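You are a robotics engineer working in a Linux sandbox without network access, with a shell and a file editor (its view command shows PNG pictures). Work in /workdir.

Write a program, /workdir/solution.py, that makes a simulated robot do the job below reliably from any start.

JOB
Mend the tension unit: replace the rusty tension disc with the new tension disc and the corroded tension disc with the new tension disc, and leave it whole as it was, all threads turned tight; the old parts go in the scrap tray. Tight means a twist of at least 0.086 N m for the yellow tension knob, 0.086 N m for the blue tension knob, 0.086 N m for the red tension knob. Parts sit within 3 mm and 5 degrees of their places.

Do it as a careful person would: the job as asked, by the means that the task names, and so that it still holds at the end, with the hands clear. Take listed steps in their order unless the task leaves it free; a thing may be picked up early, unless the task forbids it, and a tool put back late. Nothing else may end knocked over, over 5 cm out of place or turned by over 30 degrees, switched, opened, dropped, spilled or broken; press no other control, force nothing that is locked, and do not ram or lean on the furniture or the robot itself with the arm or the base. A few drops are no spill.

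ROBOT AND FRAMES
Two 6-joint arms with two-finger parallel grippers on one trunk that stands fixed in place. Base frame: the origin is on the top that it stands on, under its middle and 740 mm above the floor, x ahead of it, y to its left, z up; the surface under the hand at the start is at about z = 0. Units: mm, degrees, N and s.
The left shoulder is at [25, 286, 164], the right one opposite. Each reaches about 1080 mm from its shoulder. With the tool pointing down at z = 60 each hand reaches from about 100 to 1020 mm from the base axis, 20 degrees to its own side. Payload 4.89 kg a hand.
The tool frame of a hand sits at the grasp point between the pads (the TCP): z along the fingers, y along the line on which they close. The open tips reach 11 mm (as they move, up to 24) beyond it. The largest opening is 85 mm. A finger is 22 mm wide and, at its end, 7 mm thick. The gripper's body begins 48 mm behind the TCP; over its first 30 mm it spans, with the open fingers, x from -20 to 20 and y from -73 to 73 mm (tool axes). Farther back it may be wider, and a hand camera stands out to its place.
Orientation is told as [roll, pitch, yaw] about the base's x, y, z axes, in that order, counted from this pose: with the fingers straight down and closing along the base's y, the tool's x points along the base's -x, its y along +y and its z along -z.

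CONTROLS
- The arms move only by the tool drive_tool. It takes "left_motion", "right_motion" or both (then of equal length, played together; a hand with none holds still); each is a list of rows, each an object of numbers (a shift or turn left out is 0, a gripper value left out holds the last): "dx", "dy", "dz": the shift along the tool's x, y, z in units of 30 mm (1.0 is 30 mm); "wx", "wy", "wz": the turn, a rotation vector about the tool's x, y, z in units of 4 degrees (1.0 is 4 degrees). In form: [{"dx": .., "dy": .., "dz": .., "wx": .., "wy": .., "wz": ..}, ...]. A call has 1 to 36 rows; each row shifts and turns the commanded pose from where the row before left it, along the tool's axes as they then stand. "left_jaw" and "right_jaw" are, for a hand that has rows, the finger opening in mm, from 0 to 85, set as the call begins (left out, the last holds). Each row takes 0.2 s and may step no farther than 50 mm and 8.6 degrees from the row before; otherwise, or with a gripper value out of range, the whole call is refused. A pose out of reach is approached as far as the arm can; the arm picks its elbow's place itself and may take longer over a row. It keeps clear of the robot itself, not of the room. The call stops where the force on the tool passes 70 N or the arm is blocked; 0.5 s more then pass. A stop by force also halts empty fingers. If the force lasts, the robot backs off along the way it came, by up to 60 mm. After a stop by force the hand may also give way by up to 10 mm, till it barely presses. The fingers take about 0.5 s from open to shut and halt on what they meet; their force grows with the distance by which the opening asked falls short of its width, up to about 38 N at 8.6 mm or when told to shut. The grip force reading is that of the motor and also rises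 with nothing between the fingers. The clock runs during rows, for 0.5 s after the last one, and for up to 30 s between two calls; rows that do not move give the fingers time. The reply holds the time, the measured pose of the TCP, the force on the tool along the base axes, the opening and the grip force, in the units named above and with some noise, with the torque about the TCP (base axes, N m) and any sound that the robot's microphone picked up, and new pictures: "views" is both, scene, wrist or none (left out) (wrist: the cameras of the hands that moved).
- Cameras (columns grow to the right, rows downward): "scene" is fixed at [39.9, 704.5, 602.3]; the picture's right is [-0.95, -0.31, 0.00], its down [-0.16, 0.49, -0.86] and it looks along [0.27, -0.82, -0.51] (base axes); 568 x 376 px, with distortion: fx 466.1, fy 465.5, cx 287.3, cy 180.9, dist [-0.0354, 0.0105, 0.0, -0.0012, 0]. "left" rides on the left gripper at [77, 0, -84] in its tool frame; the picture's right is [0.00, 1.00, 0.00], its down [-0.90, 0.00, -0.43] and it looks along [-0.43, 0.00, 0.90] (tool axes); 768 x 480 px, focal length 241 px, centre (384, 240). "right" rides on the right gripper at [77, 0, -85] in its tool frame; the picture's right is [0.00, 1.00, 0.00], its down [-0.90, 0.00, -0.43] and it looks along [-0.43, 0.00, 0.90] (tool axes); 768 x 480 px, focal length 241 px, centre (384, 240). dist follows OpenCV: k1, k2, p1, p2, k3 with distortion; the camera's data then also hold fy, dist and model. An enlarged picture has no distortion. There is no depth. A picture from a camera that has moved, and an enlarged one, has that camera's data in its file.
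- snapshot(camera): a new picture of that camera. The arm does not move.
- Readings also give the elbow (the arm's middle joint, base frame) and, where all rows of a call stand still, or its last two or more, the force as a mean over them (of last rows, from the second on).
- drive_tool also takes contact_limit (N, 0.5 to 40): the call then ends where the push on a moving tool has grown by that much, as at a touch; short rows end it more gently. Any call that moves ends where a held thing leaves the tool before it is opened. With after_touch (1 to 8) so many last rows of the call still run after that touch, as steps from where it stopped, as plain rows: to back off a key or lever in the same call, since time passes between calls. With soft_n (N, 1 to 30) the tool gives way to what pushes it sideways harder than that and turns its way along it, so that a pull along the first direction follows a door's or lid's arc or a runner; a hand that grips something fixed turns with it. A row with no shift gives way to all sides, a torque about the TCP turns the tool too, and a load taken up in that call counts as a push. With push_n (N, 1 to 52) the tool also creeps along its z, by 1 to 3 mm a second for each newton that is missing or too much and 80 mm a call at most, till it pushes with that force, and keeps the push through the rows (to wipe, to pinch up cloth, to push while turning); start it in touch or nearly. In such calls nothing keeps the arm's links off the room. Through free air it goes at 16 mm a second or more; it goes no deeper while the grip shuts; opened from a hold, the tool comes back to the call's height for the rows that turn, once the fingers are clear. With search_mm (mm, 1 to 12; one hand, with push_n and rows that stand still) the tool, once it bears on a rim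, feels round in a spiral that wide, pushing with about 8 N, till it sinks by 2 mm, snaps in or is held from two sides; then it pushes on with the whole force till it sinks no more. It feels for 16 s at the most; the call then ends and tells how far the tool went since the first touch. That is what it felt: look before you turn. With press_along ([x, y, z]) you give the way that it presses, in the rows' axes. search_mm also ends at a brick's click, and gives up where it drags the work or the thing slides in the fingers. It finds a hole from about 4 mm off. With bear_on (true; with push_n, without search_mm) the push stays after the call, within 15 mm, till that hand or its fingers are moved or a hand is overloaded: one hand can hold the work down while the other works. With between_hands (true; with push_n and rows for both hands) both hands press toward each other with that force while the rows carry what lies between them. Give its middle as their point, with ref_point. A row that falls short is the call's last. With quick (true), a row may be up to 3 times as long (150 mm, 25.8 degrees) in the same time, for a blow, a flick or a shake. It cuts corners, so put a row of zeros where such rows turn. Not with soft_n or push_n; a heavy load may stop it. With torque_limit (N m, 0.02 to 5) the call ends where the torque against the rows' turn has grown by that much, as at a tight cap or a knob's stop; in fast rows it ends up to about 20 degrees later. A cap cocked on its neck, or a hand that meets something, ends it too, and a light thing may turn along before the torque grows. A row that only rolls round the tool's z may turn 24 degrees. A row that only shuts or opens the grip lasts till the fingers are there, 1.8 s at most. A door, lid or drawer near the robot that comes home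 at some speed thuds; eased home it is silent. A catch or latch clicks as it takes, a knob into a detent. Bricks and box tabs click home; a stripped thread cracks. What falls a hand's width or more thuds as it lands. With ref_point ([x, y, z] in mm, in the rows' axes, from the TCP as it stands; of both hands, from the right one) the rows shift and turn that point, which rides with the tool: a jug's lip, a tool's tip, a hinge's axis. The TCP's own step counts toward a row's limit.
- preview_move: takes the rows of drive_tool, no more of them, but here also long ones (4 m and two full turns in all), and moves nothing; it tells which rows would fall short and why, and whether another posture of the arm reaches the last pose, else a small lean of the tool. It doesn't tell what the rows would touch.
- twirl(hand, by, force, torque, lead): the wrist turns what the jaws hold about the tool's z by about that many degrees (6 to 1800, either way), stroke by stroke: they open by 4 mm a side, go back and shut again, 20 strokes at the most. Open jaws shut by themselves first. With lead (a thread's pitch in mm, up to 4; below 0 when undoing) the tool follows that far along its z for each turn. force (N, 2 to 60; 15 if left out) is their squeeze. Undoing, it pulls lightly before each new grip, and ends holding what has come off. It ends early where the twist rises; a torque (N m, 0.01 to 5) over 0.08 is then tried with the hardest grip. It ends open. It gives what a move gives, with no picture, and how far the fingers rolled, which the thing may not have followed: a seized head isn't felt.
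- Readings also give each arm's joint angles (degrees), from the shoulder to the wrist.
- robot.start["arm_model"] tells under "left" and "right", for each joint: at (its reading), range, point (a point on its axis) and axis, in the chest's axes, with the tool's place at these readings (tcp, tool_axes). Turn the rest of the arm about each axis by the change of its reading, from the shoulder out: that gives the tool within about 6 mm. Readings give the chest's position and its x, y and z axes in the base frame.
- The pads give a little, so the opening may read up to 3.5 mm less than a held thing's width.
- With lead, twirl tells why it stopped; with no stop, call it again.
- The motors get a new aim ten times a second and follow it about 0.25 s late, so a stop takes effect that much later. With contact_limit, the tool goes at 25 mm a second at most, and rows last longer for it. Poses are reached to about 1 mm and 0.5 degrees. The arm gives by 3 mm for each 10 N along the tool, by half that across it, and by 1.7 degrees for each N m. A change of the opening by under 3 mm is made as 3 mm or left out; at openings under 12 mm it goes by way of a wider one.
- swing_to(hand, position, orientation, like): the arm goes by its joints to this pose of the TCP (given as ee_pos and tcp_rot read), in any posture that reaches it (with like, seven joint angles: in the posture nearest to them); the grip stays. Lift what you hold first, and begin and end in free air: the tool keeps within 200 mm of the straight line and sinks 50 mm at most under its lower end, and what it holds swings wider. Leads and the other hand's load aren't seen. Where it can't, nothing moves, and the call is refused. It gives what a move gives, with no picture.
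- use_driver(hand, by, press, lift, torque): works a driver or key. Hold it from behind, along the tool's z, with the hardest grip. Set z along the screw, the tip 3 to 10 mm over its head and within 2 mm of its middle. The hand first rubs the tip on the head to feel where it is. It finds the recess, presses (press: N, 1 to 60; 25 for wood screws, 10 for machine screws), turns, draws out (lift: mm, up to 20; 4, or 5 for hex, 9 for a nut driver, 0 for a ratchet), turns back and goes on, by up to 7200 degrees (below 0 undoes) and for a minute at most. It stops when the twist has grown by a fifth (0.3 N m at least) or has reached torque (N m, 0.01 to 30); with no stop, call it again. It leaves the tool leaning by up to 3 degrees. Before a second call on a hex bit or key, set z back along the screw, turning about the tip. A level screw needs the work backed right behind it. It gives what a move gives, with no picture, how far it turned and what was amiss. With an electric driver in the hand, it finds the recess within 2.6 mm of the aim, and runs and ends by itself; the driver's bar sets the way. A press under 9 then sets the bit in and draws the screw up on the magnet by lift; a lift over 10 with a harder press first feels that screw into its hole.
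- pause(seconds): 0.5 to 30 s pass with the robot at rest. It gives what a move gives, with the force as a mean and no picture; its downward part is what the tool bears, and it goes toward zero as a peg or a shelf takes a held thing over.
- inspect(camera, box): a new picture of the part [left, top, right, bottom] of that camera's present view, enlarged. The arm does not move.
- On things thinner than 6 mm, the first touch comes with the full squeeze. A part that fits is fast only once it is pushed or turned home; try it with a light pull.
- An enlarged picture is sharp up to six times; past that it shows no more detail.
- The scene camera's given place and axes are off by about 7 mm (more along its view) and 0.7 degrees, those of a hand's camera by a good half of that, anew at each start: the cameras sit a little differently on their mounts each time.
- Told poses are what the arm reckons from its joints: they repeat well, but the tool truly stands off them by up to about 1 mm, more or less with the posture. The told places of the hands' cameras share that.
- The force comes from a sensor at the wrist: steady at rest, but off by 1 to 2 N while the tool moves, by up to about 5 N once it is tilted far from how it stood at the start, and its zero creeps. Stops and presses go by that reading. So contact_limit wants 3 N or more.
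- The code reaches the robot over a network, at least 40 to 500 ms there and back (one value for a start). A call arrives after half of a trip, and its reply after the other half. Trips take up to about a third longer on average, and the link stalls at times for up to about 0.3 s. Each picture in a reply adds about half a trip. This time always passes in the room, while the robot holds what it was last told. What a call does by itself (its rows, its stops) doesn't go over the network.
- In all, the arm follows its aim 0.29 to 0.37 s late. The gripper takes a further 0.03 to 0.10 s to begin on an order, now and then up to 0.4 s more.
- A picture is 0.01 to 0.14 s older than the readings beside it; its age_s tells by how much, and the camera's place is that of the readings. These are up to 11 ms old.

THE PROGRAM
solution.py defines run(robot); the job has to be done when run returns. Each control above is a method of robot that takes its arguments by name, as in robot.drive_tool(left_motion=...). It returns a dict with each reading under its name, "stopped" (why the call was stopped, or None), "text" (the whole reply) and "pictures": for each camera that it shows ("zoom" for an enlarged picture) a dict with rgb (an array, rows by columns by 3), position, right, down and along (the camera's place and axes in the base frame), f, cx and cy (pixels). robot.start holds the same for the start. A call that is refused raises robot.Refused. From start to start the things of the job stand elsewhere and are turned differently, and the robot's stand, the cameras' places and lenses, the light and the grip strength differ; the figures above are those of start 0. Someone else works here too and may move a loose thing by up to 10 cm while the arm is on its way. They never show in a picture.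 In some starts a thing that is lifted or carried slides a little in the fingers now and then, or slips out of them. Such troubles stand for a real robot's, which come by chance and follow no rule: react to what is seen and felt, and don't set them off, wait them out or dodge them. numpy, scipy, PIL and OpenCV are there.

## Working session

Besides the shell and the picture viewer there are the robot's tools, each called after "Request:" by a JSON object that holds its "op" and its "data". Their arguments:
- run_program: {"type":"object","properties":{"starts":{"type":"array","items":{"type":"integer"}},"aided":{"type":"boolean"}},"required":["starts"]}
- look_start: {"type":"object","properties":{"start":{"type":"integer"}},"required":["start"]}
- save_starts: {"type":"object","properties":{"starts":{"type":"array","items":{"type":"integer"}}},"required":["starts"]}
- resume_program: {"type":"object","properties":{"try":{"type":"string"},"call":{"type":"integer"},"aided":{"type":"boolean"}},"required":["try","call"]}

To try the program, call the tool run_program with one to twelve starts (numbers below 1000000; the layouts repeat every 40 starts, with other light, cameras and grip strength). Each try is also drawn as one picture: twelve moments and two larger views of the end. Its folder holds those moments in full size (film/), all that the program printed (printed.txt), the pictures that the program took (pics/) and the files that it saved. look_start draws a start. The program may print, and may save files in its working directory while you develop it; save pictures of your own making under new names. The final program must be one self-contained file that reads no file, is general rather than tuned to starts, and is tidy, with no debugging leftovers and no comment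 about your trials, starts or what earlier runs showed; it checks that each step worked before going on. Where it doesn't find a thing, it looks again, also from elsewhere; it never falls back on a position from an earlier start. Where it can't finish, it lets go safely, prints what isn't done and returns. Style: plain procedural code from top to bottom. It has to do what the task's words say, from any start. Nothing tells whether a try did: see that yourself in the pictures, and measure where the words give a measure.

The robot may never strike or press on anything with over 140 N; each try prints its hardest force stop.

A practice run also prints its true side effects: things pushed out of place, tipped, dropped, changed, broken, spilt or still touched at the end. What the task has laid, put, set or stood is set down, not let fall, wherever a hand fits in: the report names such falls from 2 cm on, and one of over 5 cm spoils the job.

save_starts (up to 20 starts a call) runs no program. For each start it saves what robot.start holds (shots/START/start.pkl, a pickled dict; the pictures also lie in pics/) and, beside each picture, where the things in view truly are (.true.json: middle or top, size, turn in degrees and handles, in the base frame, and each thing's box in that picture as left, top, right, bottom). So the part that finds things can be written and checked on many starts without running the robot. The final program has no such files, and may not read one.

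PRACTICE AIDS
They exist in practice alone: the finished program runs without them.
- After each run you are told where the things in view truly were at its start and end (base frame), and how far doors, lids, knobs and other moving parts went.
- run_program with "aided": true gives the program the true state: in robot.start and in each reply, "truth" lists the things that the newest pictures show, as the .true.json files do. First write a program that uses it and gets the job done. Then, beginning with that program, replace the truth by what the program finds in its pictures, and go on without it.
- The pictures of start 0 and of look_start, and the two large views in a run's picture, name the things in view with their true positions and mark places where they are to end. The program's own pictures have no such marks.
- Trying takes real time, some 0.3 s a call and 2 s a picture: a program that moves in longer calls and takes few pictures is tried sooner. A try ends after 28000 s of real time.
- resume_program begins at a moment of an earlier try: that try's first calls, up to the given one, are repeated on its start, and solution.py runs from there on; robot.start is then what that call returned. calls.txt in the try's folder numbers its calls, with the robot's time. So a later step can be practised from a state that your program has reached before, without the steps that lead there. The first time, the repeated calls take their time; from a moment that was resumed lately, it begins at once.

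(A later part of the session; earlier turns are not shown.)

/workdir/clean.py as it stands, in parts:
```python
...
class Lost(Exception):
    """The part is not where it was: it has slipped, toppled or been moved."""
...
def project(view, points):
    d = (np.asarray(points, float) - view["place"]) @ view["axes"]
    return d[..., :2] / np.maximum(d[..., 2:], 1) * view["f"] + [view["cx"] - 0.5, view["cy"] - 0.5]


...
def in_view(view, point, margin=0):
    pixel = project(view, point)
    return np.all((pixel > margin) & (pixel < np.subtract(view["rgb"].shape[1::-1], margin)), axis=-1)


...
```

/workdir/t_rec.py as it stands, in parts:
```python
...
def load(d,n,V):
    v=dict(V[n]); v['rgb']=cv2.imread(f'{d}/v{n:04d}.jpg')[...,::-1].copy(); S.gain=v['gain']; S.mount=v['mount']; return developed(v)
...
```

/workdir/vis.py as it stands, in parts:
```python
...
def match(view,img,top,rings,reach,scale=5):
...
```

```bash
cd /workdir && f(){ sed -E "s/name=(yellow|red) post.s //; s/, offset=[^}]*//; s/view#/#/" | cut -c1-${1:-170}; }; echo == 16; awk '/TEST push/{f=1} f' runs/022_start16/log.txt | grep -v "look_in_hand" | head -42 | f; echo == 11; n=$(grep -n "FORCED DROP" runs/022_start11/log.txt | tail -1 | cut -d: -f1); tail -n +$n runs/022_start11/log.txt | grep -v "^ *! " | head -44 | f
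```

```text
== 16
TEST push 5 31
  . #289 t=441.1 [224.3, 151.2, 49.6] [-0.2, -0.5, 90.3] F [-0.8, 13.0, 1.5] gap 0.0 
  > pick({upper disc, top=[333.77, 59.9, 29.34], axis=[0.0, 0.0, 1.0]}) t=445.0
    roomiest_grip({upper disc, top=[333.77, 59.9, 29.34], axis=[0.0, 0.0, 1.0]}, []) = [0, 0]
    locate(#295, disc, [333.77, 59.9, 29.34], 10) = {top=[333.45, 60.07, 29.34], axis=[-0.0, 0.0, 1.0], seen=0.557, score=0.885}
    reach_for({upper disc, top=[333.45, 60.07, 29.34], axis=[0.0, 0.0, 1.0]}, 7.500) = True
    . #302 t=464.3 [333.6, 60.4, 45.3] [-0.1, -0.1, 0.3] F [-0.4, 0.1, -0.9] gap 30.0 
  > thread_on({upper disc, top=[333.45, 60.07, 29.34], axis=[0.0, 0.0, 1.0]}) t=464.3
      locate(#307, disc, [219.51, 124.79, 119.39], 10) = {top=[219.77, 125.24, 119.02], axis=[-0.02, 0.01, 1.0], seen=0.760, score=0.820}
    . #315 t=482.5 [220.1, 125.9, 99.8] [0.0, -0.1, 0.3] F [-0.9, 1.1, -1.6] gap 30.0 stopped in row 5 (right hand): 
    . #316 t=487.6 [220.1, 126.3, 78.9] [-0.7, 0.0, 0.3] F [-0.4, 1.0, -1.0] gap 30.0 ght hand): it sank and bears again, or is held from two sides; the com
    . #317 t=489.2 [220.1, 128.2, 78.6] [-0.5, 0.0, 0.3] F [-0.2, 6.6, -2.4] gap 38.9 
  > pick({spring, top=[331.35, 1.71, 27.34], axis=[0.0, 0.0, 1.0]}) t=489.2
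    roomiest_grip({spring, top=[331.35, 1.71, 27.34], axis=[0.0, 0.0, 1.0]}, []) = [0, 0]
    locate(#322, spring, [331.35, 1.71, 27.34], 10) = {top=[331.42, 1.75, 27.34], axis=[-0.0, 0.0, 1.0], seen=0.943, score=0.895}
    reach_for({spring, top=[331.42, 1.75, 27.34], axis=[0.0, 0.0, 1.0]}, 14.000) = True
    . #328 t=508.0 [331.3, 1.8, 36.9] [-0.2, -0.2, 0.0] F [-0.6, 0.4, -0.7] gap 16.3 
  > thread_on({spring, top=[331.42, 1.75, 27.34], axis=[0.0, 0.0, 1.0]}) t=508.0
      locate(#333, spring, [219.77, 125.07, 125.79], 10) = {top=[218.95, 125.23, 126.64], axis=[0.0, 0.0, 1.0], seen=0.901, score=0.733}
    > follow_unit() t=529.8
      locate(#345, knob, [219.65, 60.26, 95.34], 12) = None
      locate(#346, knob, [219.55, -4.81, 95.34], 12) = None
      locate(#350, knob, [219.47, 27.65, 95.34], 12) = {top=[219.53, 26.93, 95.34], axis=[-0.0, -0.0, 1.0], seen=0.724, score=0.860}
      locate(#351, knob, [219.09, -35.94, 95.34], 12) = {top=[219.53, -38.11, 95.34], axis=[-0.0, 0.0, 1.0], seen=0.703, score=0.800}
      > shift_unit([[219.65, 60.26, 95.34], [219.55, -4.81, 95.34]], [[219.53, 26.93, 95.34], [219.53, -38.11, 95.34]]) t=536.8
        note_unit([[219.49, 91.78, 95.14], [219.53, 26.94, 95.34], [219.53, -38.12, 95.34]]) = None
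      > free_spots(4) t=536.8
      free_spots() = [[332.52, 8.9, 9.28], [354.52, -45.1, 9.28], [330.52, 110.9, 9.28], [356.52, 162.9, 9.28]]
      locate(#360, spring, [218.75, 91.92, 126.58], 10) = {top=[218.77, 91.92, 124.87], axis=[0.0, -0.0, 1.0], seen=0.885, score=0.723}
    > follow_unit() t=565.5
      locate(#373, knob, [219.53, 26.94, 95.34], 12) = {top=[219.3, 27.14, 95.34], axis=[-0.0, -0.0, 1.0], seen=0.724, score=0.849}
      locate(#374, knob, [219.53, -38.12, 95.34], 12) = {top=[219.34, -37.92, 95.34], axis=[-0.0, 0.0, 1.0], seen=0.693, score=0.813}
      locate(#380, spring, [218.77, 91.92, 124.87], 10) = {top=[218.77, 91.91, 124.84], axis=[0.0, -0.0, 1.0], seen=0.885, score=0.713}
    > follow_unit() t=595.7
      locate(#395, knob, [219.53, 26.94, 95.34], 12) = {top=[219.24, 27.06, 95.34], axis=[-0.0, -0.0, 1.0], seen=0.724, score=0.852}
      locate(#396, knob, [219.53, -38.12, 95.34], 12) = {top=[219.38, -38.07, 95.34], axis=[-0.0, 0.0, 1.0], seen=0.688, score=0.803}
      locate(#402, spring, [218.77, 91.91, 124.84], 10) = {top=[218.76, 91.92, 124.82], axis=[0.0, 0.0, 1.0], seen=0.865, score=0.711}
    > follow_unit() t=623.6
      locate(#415, knob, [219.53, 26.94, 95.34], 12) = {top=[219.39, 26.89, 95.34], axis=[-0.0, -0.0, 1.0], seen=0.714, score=0.858}
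      locate(#416, knob, [219.53, -38.12, 95.34], 12) = {top=[219.5, -38.14, 95.34], axis=[-0.0, 0.0, 1.0], seen=0.698, score=0.812}
      locate(#422, spring, [218.76, 91.92, 124.82], 10) = {top=[218.78, 91.92, 124.8], axis=[0.0, -0.0, 1.0], seen=0.880, score=0.724}
  ! thread_on Trouble("the yellow post's spring would not go onto its post")
== 11
FORCED DROP red post's spring [ 15. -66.] 134.9
    . #687 t=1158.8 [220.1, -56.1, 134.8] [0.0, 0.2, 0.0] F [-0.7, 0.0, -0.9] gap 7.2 
  > follow_unit() t=1158.8
    locate(#689, knob, [219.84, 74.61, 95.04], 12) = {top=[219.52, 77.45, 95.04], axis=[-0.0, -0.0, 1.0], seen=0.760, score=0.850}
    locate(#690, knob, [219.78, 9.7, 94.84], 12) = {top=[219.38, 12.69, 94.84], axis=[-0.0, 0.0, 1.0], seen=0.745, score=0.807}
    > shift_unit([[219.84, 74.61, 95.04], [219.78, 9.7, 94.84]], [[219.52, 77.45, 95.04], [219.38, 12.69, 94.84]]) t=1160.2
      note_unit([[219.52, 77.52, 95.04], [219.38, 12.61, 94.84], [219.14, -52.59, 95.14]]) = None
    > free_spots(4) t=1160.2
    free_spots() = [[332.35, 60.18, 9.01], [356.35, -43.82, 9.01], [354.35, 114.18, 9.01], [330.35, -95.82, 9.01]]
  > find_again({spring, top=[219.94, -55.87, 124.75], axis=[0.0, 0.0, 1.0]}) t=1162.4
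    > pinpoint(spring, [219.14, -52.59, 79.14], 0.300) t=1162.4
      locate(#695, spring, [219.14, -52.59, 79.14], 10, [-12, -8, -4, 0, 4, 8], True, 0.300, [[0, 0]]) = None
      locate(#695, upturned spring, [219.14, -52.59, 79.14], 10, [-12, -8, -4, 0, 4, 8], True, 0.600) = None
      locate_lying(#695, [219.14, -52.59, 73.14], 10) = None
      locate(#697, spring, [219.14, -52.59, 79.14], 10, [-12, -8, -4, 0, 4, 8], True, 0.300, [[0, 0]]) = None
      locate(#697, upturned spring, [219.14, -52.59, 79.14], 10, [-12, -8, -4, 0, 4, 8], True, 0.600) = None
      locate_lying(#697, [219.14, -52.59, 73.14], 10) = None
      locate(#699, spring, [219.14, -52.59, 79.14], 10, [-12, -8, -4, 0, 4, 8], True, 0.300, [[0, 0]]) = None
      locate(#699, upturned spring, [219.14, -52.59, 79.14], 10, [-12, -8, -4, 0, 4, 8], True, 0.600) = None
      locate_lying(#699, [219.14, -52.59, 73.14], 10) = None
    > places_like({spring, top=[219.94, -55.87, 124.75], axis=[0.0, 0.0, 1.0]}, [219.94, -55.87, 9.01], 120, 128) t=1177.5
    places_like() = [[169.14, -150.67, 39.01], [213.14, 0.13, 57.01], [196.34, -81.07, 27.01]]
    > pinpoint(spring, [169.14, -150.67, 39.01], 0.450) t=1177.5
      locate(#704, spring, [169.14, -150.67, 39.01], 10, [-12, -8, -4, 0, 4, 8], True, 0.450, [[0, 0]]) = {top=[169.46, -161.39, 33.41], axis=[0.07, 0.23, 0.97], seen=0.6
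      locate(#704, upturned spring, [169.14, -150.67, 39.01], 10, [-12, -8, -4, 0, 4, 8], True, 0.701) = None
      locate(#706, spring, [169.14, -150.67, 39.01], 10, [-12, -8, -4, 0, 4, 8], True, 0.450, [[0, 0]]) = {top=[178.03, -150.11, 43.48], axis=[0.01, -0.0, 1.0], seen=0.64
      locate(#706, upturned spring, [169.14, -150.67, 39.01], 10, [-12, -8, -4, 0, 4, 8], True, 0.600) = None
    pinpoint() = {top=[169.57, -159.84, 20.75], axis=[0.04, 0.12, 0.99], seen=0.641, score=0.547}
  > pick({spring, top=[169.57, -159.84, 20.75], axis=[0.04, 0.12, 0.99]}) t=1184.2
    roomiest_grip({spring, top=[169.57, -159.84, 20.75], axis=[0.04, 0.12, 0.99]}, []) = [110, 0]
      . #713 t=1201.5 [169.6, -160.2, 32.5] [0.3, 0.0, -110.2] F [-1.5, 0.4, 0.5] gap 27.6 stopped in row 19 (right hand): 
    reach_for({spring, top=[169.57, -159.84, 20.75], axis=[0.04, 0.12, 0.99]}, 14.000) = False
    roomiest_grip({spring, top=[169.57, -159.84, 20.75], axis=[0.04, 0.12, 0.99]}, [110]) = [70, 0]
      . #720 t=1220.2 [169.5, -160.2, 32.5] [0.0, -0.2, -70.2] F [-0.9, 0.9, 0.3] gap 27.6 stopped in row 19 (right hand): 
    reach_for({spring, top=[169.57, -159.84, 20.75], axis=[0.04, 0.12, 0.99]}, 14.000) = False
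    roomiest_grip({spring, top=[169.57, -159.84, 20.75], axis=[0.04, 0.12, 0.99]}, [110, 70]) = [30, 0]
      . #726 t=1236.6 [169.8, -159.7, 32.5] [0.0, 0.1, -30.2] F [-1.0, 0.6, 0.3] gap 27.6 stopped in row 19 (right hand): 
    reach_for({spring, top=[169.57, -159.84, 20.75], axis=[0.04, 0.12, 0.99]}, 14.000) = False
  > follow_unit() t=1236.6
    locate(#729, knob, [219.52, 77.52, 95.04], 12) = {top=[219.46, 77.31, 95.04], axis=[-0.0, -0.0, 1.0], seen=0.740, score=0.862}
    locate(#730, knob, [219.38, 12.61, 94.84], 12) = {top=[219.32, 12.45, 94.84], axis=[-0.0, 0.0, 1.0], seen=0.750, score=0.800}
  > find_again({spring, top=[169.57, -159.84, 20.75], axis=[0.04, 0.12, 0.99]}) t=1241.2
    > places_like({spring, top=[169.57, -159.84, 20.75], axis=[0.04, 0.12, 0.99]}, [169.57, -159.84, 9.01], 120, 128) t=1244.0
    places_like() = [[169.17, -160.64, 39.01], [168.77, -224.64, 39.01], [223.17, -54.64, 27.01]]
```

```bash
cd /workdir && python3 t_drops.py 022 | grep -E "REAL|knob" | cut -c1-150; python3 - <<'E'
import pickle,glob,numpy as np,re
for s in (24,11,8,18,15):
    d=f'runs/022_start{s}'
    V=pickle.load(open(d+'/views.pkl','rb')); L=open(d+'/log.txt').read().split('\n')
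    last=None
    for n in sorted(V):
        for t in V[n].get('truth') or []:
            if t['name']=='blue tension knob':
                c=np.array(t['centre'])
                if last is not None and np.linalg.norm(c-last)>0.9:
                    print(s,ln,'->',n,(c-last).round(1))
                    for l in L:
                        m=re.search(r'\. #(\d+)',l)
                        if m and ln<int(m.group(1))<n and max(abs(x) for x in eval(re.search(r'F (\[.*?\])',l).group(1))[:2])>3: print('     ',l.strip()[:140])
                last=c; ln=n
E
```

```text
8   F0. 65. 126.1 park yellow knob #147 k1 [218.6,75.29,101.54][0.0,0.0,1.0] [220,75,93] t0
8   REAL 294.2, -54.3, 135.1 park red spring #574 k1 [286.92,-60.32,26.95][0.06,-1.0,0.0] [288,-61,17] t96
8   F90. -39. 66.8 threa red knob #831 k1 [309.15,-27.66,25.72][-0.02,0.0,1.0] [310,-28,17] t0
15  REAL 245.7, 74.7, 135.1 threa yellow spring #351 k2 [274.19,76.06,27.29][0.0,0.01,1.0] [275,75,18] t0
15  REAL 331.9, 10.2, 67.1 park red knob #532 k1 [315.12,-15.25,25.64][-0.02,0.02,1.0] [316,-16,17] t0
15  F114. -1. 57.2 threa red knob #844 k1 [332.73,9.17,25.83][-0.02,0.01,1.0] [333,9,17] t0
18  F98.25. 67.4 threa yellow knob #351 k1 [316.98,37.26,26.22][-0.03,0.0,1.0] [317,37,17] t0
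18  REAL 304.3, -37.9, 67.3 threa red knob #739 k1 [323.93,-4.96,25.86][-0.02,0.0,1.0] [324,-5,17] t0
18  F66.22. 69.9 threa red knob #785 k1 [285.3,32.64,26.02][-0.03,0.0,1.0] [286,32,17] t0
19  F44.66. 134.8 threa yellow knob #377 k2 [325.04,123.97,25.62][0.06,-0.0,1.0] [325,124,17] t180
21  F 7. -65. 135.1 park red knob #496 k10 !find_againTrouble('theredknobwasnotfounda 
24  F0. 64. 135.1 park yellow knob #135 k1 [220.99,74.41,101.45][0.0,0.0,1.0] [221,75,93] t0
24  F 0. -66. 124.9 park red knob #493 k1 [223.52,-56.76,101.45][0.0,0.0,1.0] [221,-56,93] t0
24  F75. -65. 112.4 threa red knob #737 k1 [296.22,-59.19,25.11][-0.01,0.0,1.0] [296,-59,17] t0
24 88 -> 137 [1. 0. 0.]
24 143 -> 156 [-1. -1.  0.]
24 360 -> 429 [1. 1. 0.]
24 443 -> 495 [ 0. -1.  0.]
24 503 -> 519 [ 0. -3.  0.]
      . #514 t=822.5 [224.0, -56.2, 112.0] [0.2, 0.0, 0.7] F [-2.0, 4.0, 0.2] gap 24.4
24 578 -> 599 [-1.  0.  0.]
24 607 -> 620 [1. 0. 0.]
24 626 -> 641 [-1.  0.  0.]
24 761 -> 829 [2. 0. 0.]
11 639 -> 655 [0. 3. 0.]
8 155 -> 171 [-1.  0.  0.]
      . #166 t=227.3 [218.5, 75.1, 112.0] [-0.1, -0.2, 0.4] F [0.8, -3.1, 0.2] gap 24.9
18 812 -> 889 [-1. -1.  0.]
15 484 -> 535 [-1.  1.  0.]
15 870 -> 930 [ 0. -1.  0.]
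      . #918 t=1525.6 [219.1, -54.4, 105.8] [-0.3, 0.1, 0.2] F [-3.1, -0.3, 1.9] gap 24.8
```

```bash
cd /workdir && for s in 8 15 18; do python3 - $s <<'E'
import sys,re
L=[l.strip() for l in open(f'runs/022_start{sys.argv[1]}/log.txt')]
for i,l in enumerate(L):
    if re.match(r'! \w+ Lost.*has slipped',l) and not L[i-1].startswith('!') and not any(x.startswith('FORCED') for x in L[i-3:i]):
        print('--',sys.argv[1]); 
        for x in L[i-5:i+1]: print('   ',re.sub(r', (axis|offset)=\[.*?\]','',x)[:170])
E
done; echo; awk '/#639|#640/{f=1} f{print; if(++n>26) exit}' runs/022_start11/log.txt | sed -E "s/name=(yellow|red) post.s //; s/, offset=[^}]*//; s/view#/#/" | cut -c1-160
```

```text
-- 8
    roomiest_grip({name=red post's spring, top=[277.4, -54.0, 27.12]}, []) = [0, -6]
    reach_for({name=red post's spring, top=[277.4, -54.0, 27.12]}, 14.000) = True
    . #572 t=893.0 [283.2, -53.6, 37.4] [0.3, 0.1, 0.2] F [-0.1, 0.5, -0.7] gap 16.5
    > park({name=red post's spring, top=[277.4, -54.0, 27.12]}) t=893.0
    . #574 t=896.6 [294.2, -54.3, 135.1] [0.3, 0.1, 0.2] F [-0.2, 0.4, -0.7] gap 7.5 ght hand): the held thing left the tool; the commanded pose is now the
    ! park Lost("the red post's spring has slipped out of the fingers")
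-- 15
    roomiest_grip({name=yellow post's spring, top=[330.96, -48.23, 27.39]}, []) = [0, 0]
    reach_for({name=yellow post's spring, top=[330.96, -48.23, 27.39]}, 14.000) = True
    . #347 t=533.4 [330.8, -48.3, 37.3] [0.0, 0.0, 0.3] F [-0.7, -0.5, 1.2] gap 16.4
    > thread_on({name=yellow post's spring, top=[330.96, -48.23, 27.39]}) t=533.4
    . #351 t=540.6 [245.7, 74.7, 135.1] [0.0, -0.1, 0.2] F [-1.0, 0.6, 0.7] gap 8.4 ght hand): the held thing left the tool; the commanded pose is now the
    ! thread_on Lost("the yellow post's spring has slipped out of the fingers")
-- 15
    . #523 t=864.5 [219.3, -54.3, 111.7] [-0.1, 0.0, -153.1] F [-0.7, 0.4, 0.0] gap 24.8 stopped in row 4 (right hand):
    . #526 t=871.4 [219.3, -54.2, 111.5] [0.0, 0.0, -113.3] F [-2.3, 1.5, 1.0] gap 24.8
    stroke(-320.000) = [-320.200, False]
    > park({name=red knob, top=[219.1, -54.5, 105.18]}) t=876.8
    . #532 t=887.9 [331.9, 10.2, 67.1] [-0.4, -0.1, -0.2] F [-0.8, 0.6, 0.3] gap 0.0 ght hand): the held thing left the tool; the commanded pose is now the
    ! park Lost('the red knob has slipped out of the fingers')
-- 18
    locate(view#733, knob, [332.94, 10.01, 25.34], 10) = {top=[333.02, 10.0, 25.34], seen=0.833, score=0.850}
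    reach_for({name=red knob, top=[333.02, 10.0, 25.34]}, 13.000) = True
    . #737 t=1215.7 [332.8, 9.9, 36.1] [-0.1, -0.1, 0.2] F [-0.1, -0.2, 1.8] gap 24.7
    > thread_on({name=red knob, top=[333.02, 10.0, 25.34]}) t=1215.7
    . #739 t=1218.6 [304.3, -37.9, 67.3] [0.1, -0.2, 0.2] F [0.4, 0.8, 1.4] gap 15.6 ght hand): the held thing left the tool; the commanded pose is now the
    ! thread_on Lost('the red knob has slipped out of the fingers')

      locate(#639, disc, [220.03, -55.68, 118.83], 10) = {top=[220.01, -55.62, 119.15], axis=[-0.01, -0.14, 0.99], seen=0.771, score=0.642}
    look_in_hand() = True
    . #649 t=1087.8 [219.2, -53.7, 72.2] [-7.9, 0.6, -0.3] F [-0.9, 0.5, 0.7] gap 29.6 stopped in row 6 (right hand): 
    . #650 t=1089.5 [219.1, -54.9, 72.0] [-7.9, 0.6, -0.2] F [-1.6, -2.6, -0.7] gap 39.6 
  > pick({upper disc, top=[332.33, 9.61, 28.84], axis=[0.0, 0.0, 1.0]}) t=1089.5
    roomiest_grip({upper disc, top=[332.33, 9.61, 28.84], axis=[0.0, 0.0, 1.0]}, []) = [0, 0]
    locate(#655, disc, [332.33, 9.61, 28.84], 10) = {top=[332.13, 9.56, 28.84], axis=[-0.0, 0.0, 1.0], seen=0.573, score=0.887}
    reach_for({upper disc, top=[332.13, 9.56, 28.84], axis=[0.0, 0.0, 1.0]}, 7.500) = True
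    . #662 t=1109.7 [332.1, 9.7, 44.5] [-0.2, 0.0, 0.0] F [-0.9, 0.8, -0.4] gap 29.6 
  > thread_on({upper disc, top=[332.13, 9.56, 28.84], axis=[0.0, 0.0, 1.0]}) t=1109.7
    > look_in_hand({upper disc, top=[332.13, 9.56, 28.84], axis=[0.0, 0.0, 1.0]}) t=1116.7
      locate(#667, disc, [219.65, -55.59, 119.19], 10) = {top=[219.89, -55.38, 118.61], axis=[-0.02, -0.01, 1.0], seen=0.760, score=0.808}
    look_in_hand() = True
    . #669 t=1120.8 [219.7, -55.3, 110.1] [-0.2, 0.0, 0.0] F [-1.0, 0.2, -0.4] gap 29.6 stopped in row 7 (right hand): 
    . #670 t=1130.0 [219.4, -53.5, 79.1] [-0.2, -0.1, 0.0] F [-1.6, 0.1, 0.7] gap 29.6 ght hand): it sank and bears again, or is held from two sides; the com
    . #671 t=1131.6 [219.3, -53.5, 79.1] [-0.2, 0.0, 0.0] F [-1.4, -0.2, -0.1] gap 39.3 
  > pick({spring, top=[331.36, -47.9, 26.84], axis=[0.0, 0.0, 1.0]}) t=1131.6
    roomiest_grip({spring, top=[331.36, -47.9, 26.84], axis=[0.0, 0.0, 1.0]}, []) = [0, 0]
    locate(#676, spring, [331.36, -47.9, 26.84], 10) = {top=[331.28, -47.9, 26.84], axis=[-0.0, 0.0, 1.0], seen=0.964, score=0.908}
    reach_for({spring, top=[331.28, -47.9, 26.84], axis=[0.0, 0.0, 1.0]}, 14.000) = True
    . #681 t=1149.5 [331.4, -48.1, 36.9] [-0.2, 0.0, 0.0] F [-1.0, 0.1, -1.4] gap 16.8 
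  > thread_on({spring, top=[331.28, -47.9, 26.84], axis=[0.0, 0.0, 1.0]}) t=1149.5
FORCED DROP red post's spring [ 15. -66.] 134.9
    . #687 t=1158.8 [220.1, -56.1, 134.8] [0.0, 0.2, 0.0] F [-0.7, 0.0, -0.9] gap 7.2 
  ! thread_on Lost("the red post's spring has slipped out of the fingers")
  > follow_unit() t=1158.8
    locate(#689, knob, [219.84, 74.61, 95.04], 12) = {top=[219.52, 77.45, 95.04], axis=[-0.0, -0.0, 1.0], seen=0.760, score=0.850}
```

```bash
cd /workdir && python3 - <<'E'
import pickle,numpy as np,cv2
exec(open('t_rec.py').read().split("if __name__")[0])
V=pickle.load(open('runs/022_start21/views.pkl','rb'))
best=[]
for n in sorted(V):
    if n>496:
        for t in V[n]['truth'] or []:
            if t['name']=='red tension knob':
                v=load('runs/022_start21',n,V); c=np.array(t['centre'],float)
                if in_view(v,c,10): best.append((n,round(v['f']),project(v,c).round().tolist(),t.get('tilt')))
print(best[:14])
ims=[]
def crop(d,n,c):
    V=pickle.load(open(d+'/views.pkl','rb')); v=load(d,n,V); p=project(v,np.array(c,float)); r=int(30*v['f']/np.linalg.norm(v['place']-c))
    M=np.float32([[160/r,0,160-p[0]*160/r],[0,160/r,160-p[1]*160/r]]); return cv2.warpAffine(v['rgb'][...,::-1],M,(320,320))
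ims=[crop('runs/022_start19',n,[325,124,17]) for n in(392,394)]+[crop('runs/022_start21',b[0],[427,39,13]) for b in sorted(best,key=lambda b:-b[1])[:2]]
cv2.imwrite('v/knobs.png',np.hstack(ims))
E
```

```text
[(524, 241, [403.0, 285.0], 90), (528, 1446, [364.0, 282.0], 90), (530, 1446, [477.0, 208.0], 90), (532, 1446, [318.0, 124.0], 90), (541, 241, [491.0, 274.0], 90), (542, 578, [638.0, 448.0], 90), (545, 1446, [397.0, 297.0], 90), (547, 1446, [478.0, 169.0], 90), (549, 1446, [284.0, 157.0], 90), (558, 241, [404.0, 240.0], 90), (559, 578, [434.0, 366.0], 90), (576, 1446, [378.0, 273.0], 90), (578, 1446, [457.0, 202.0], 90), (580, 1446, [326.0, 154.0], 90)]
```

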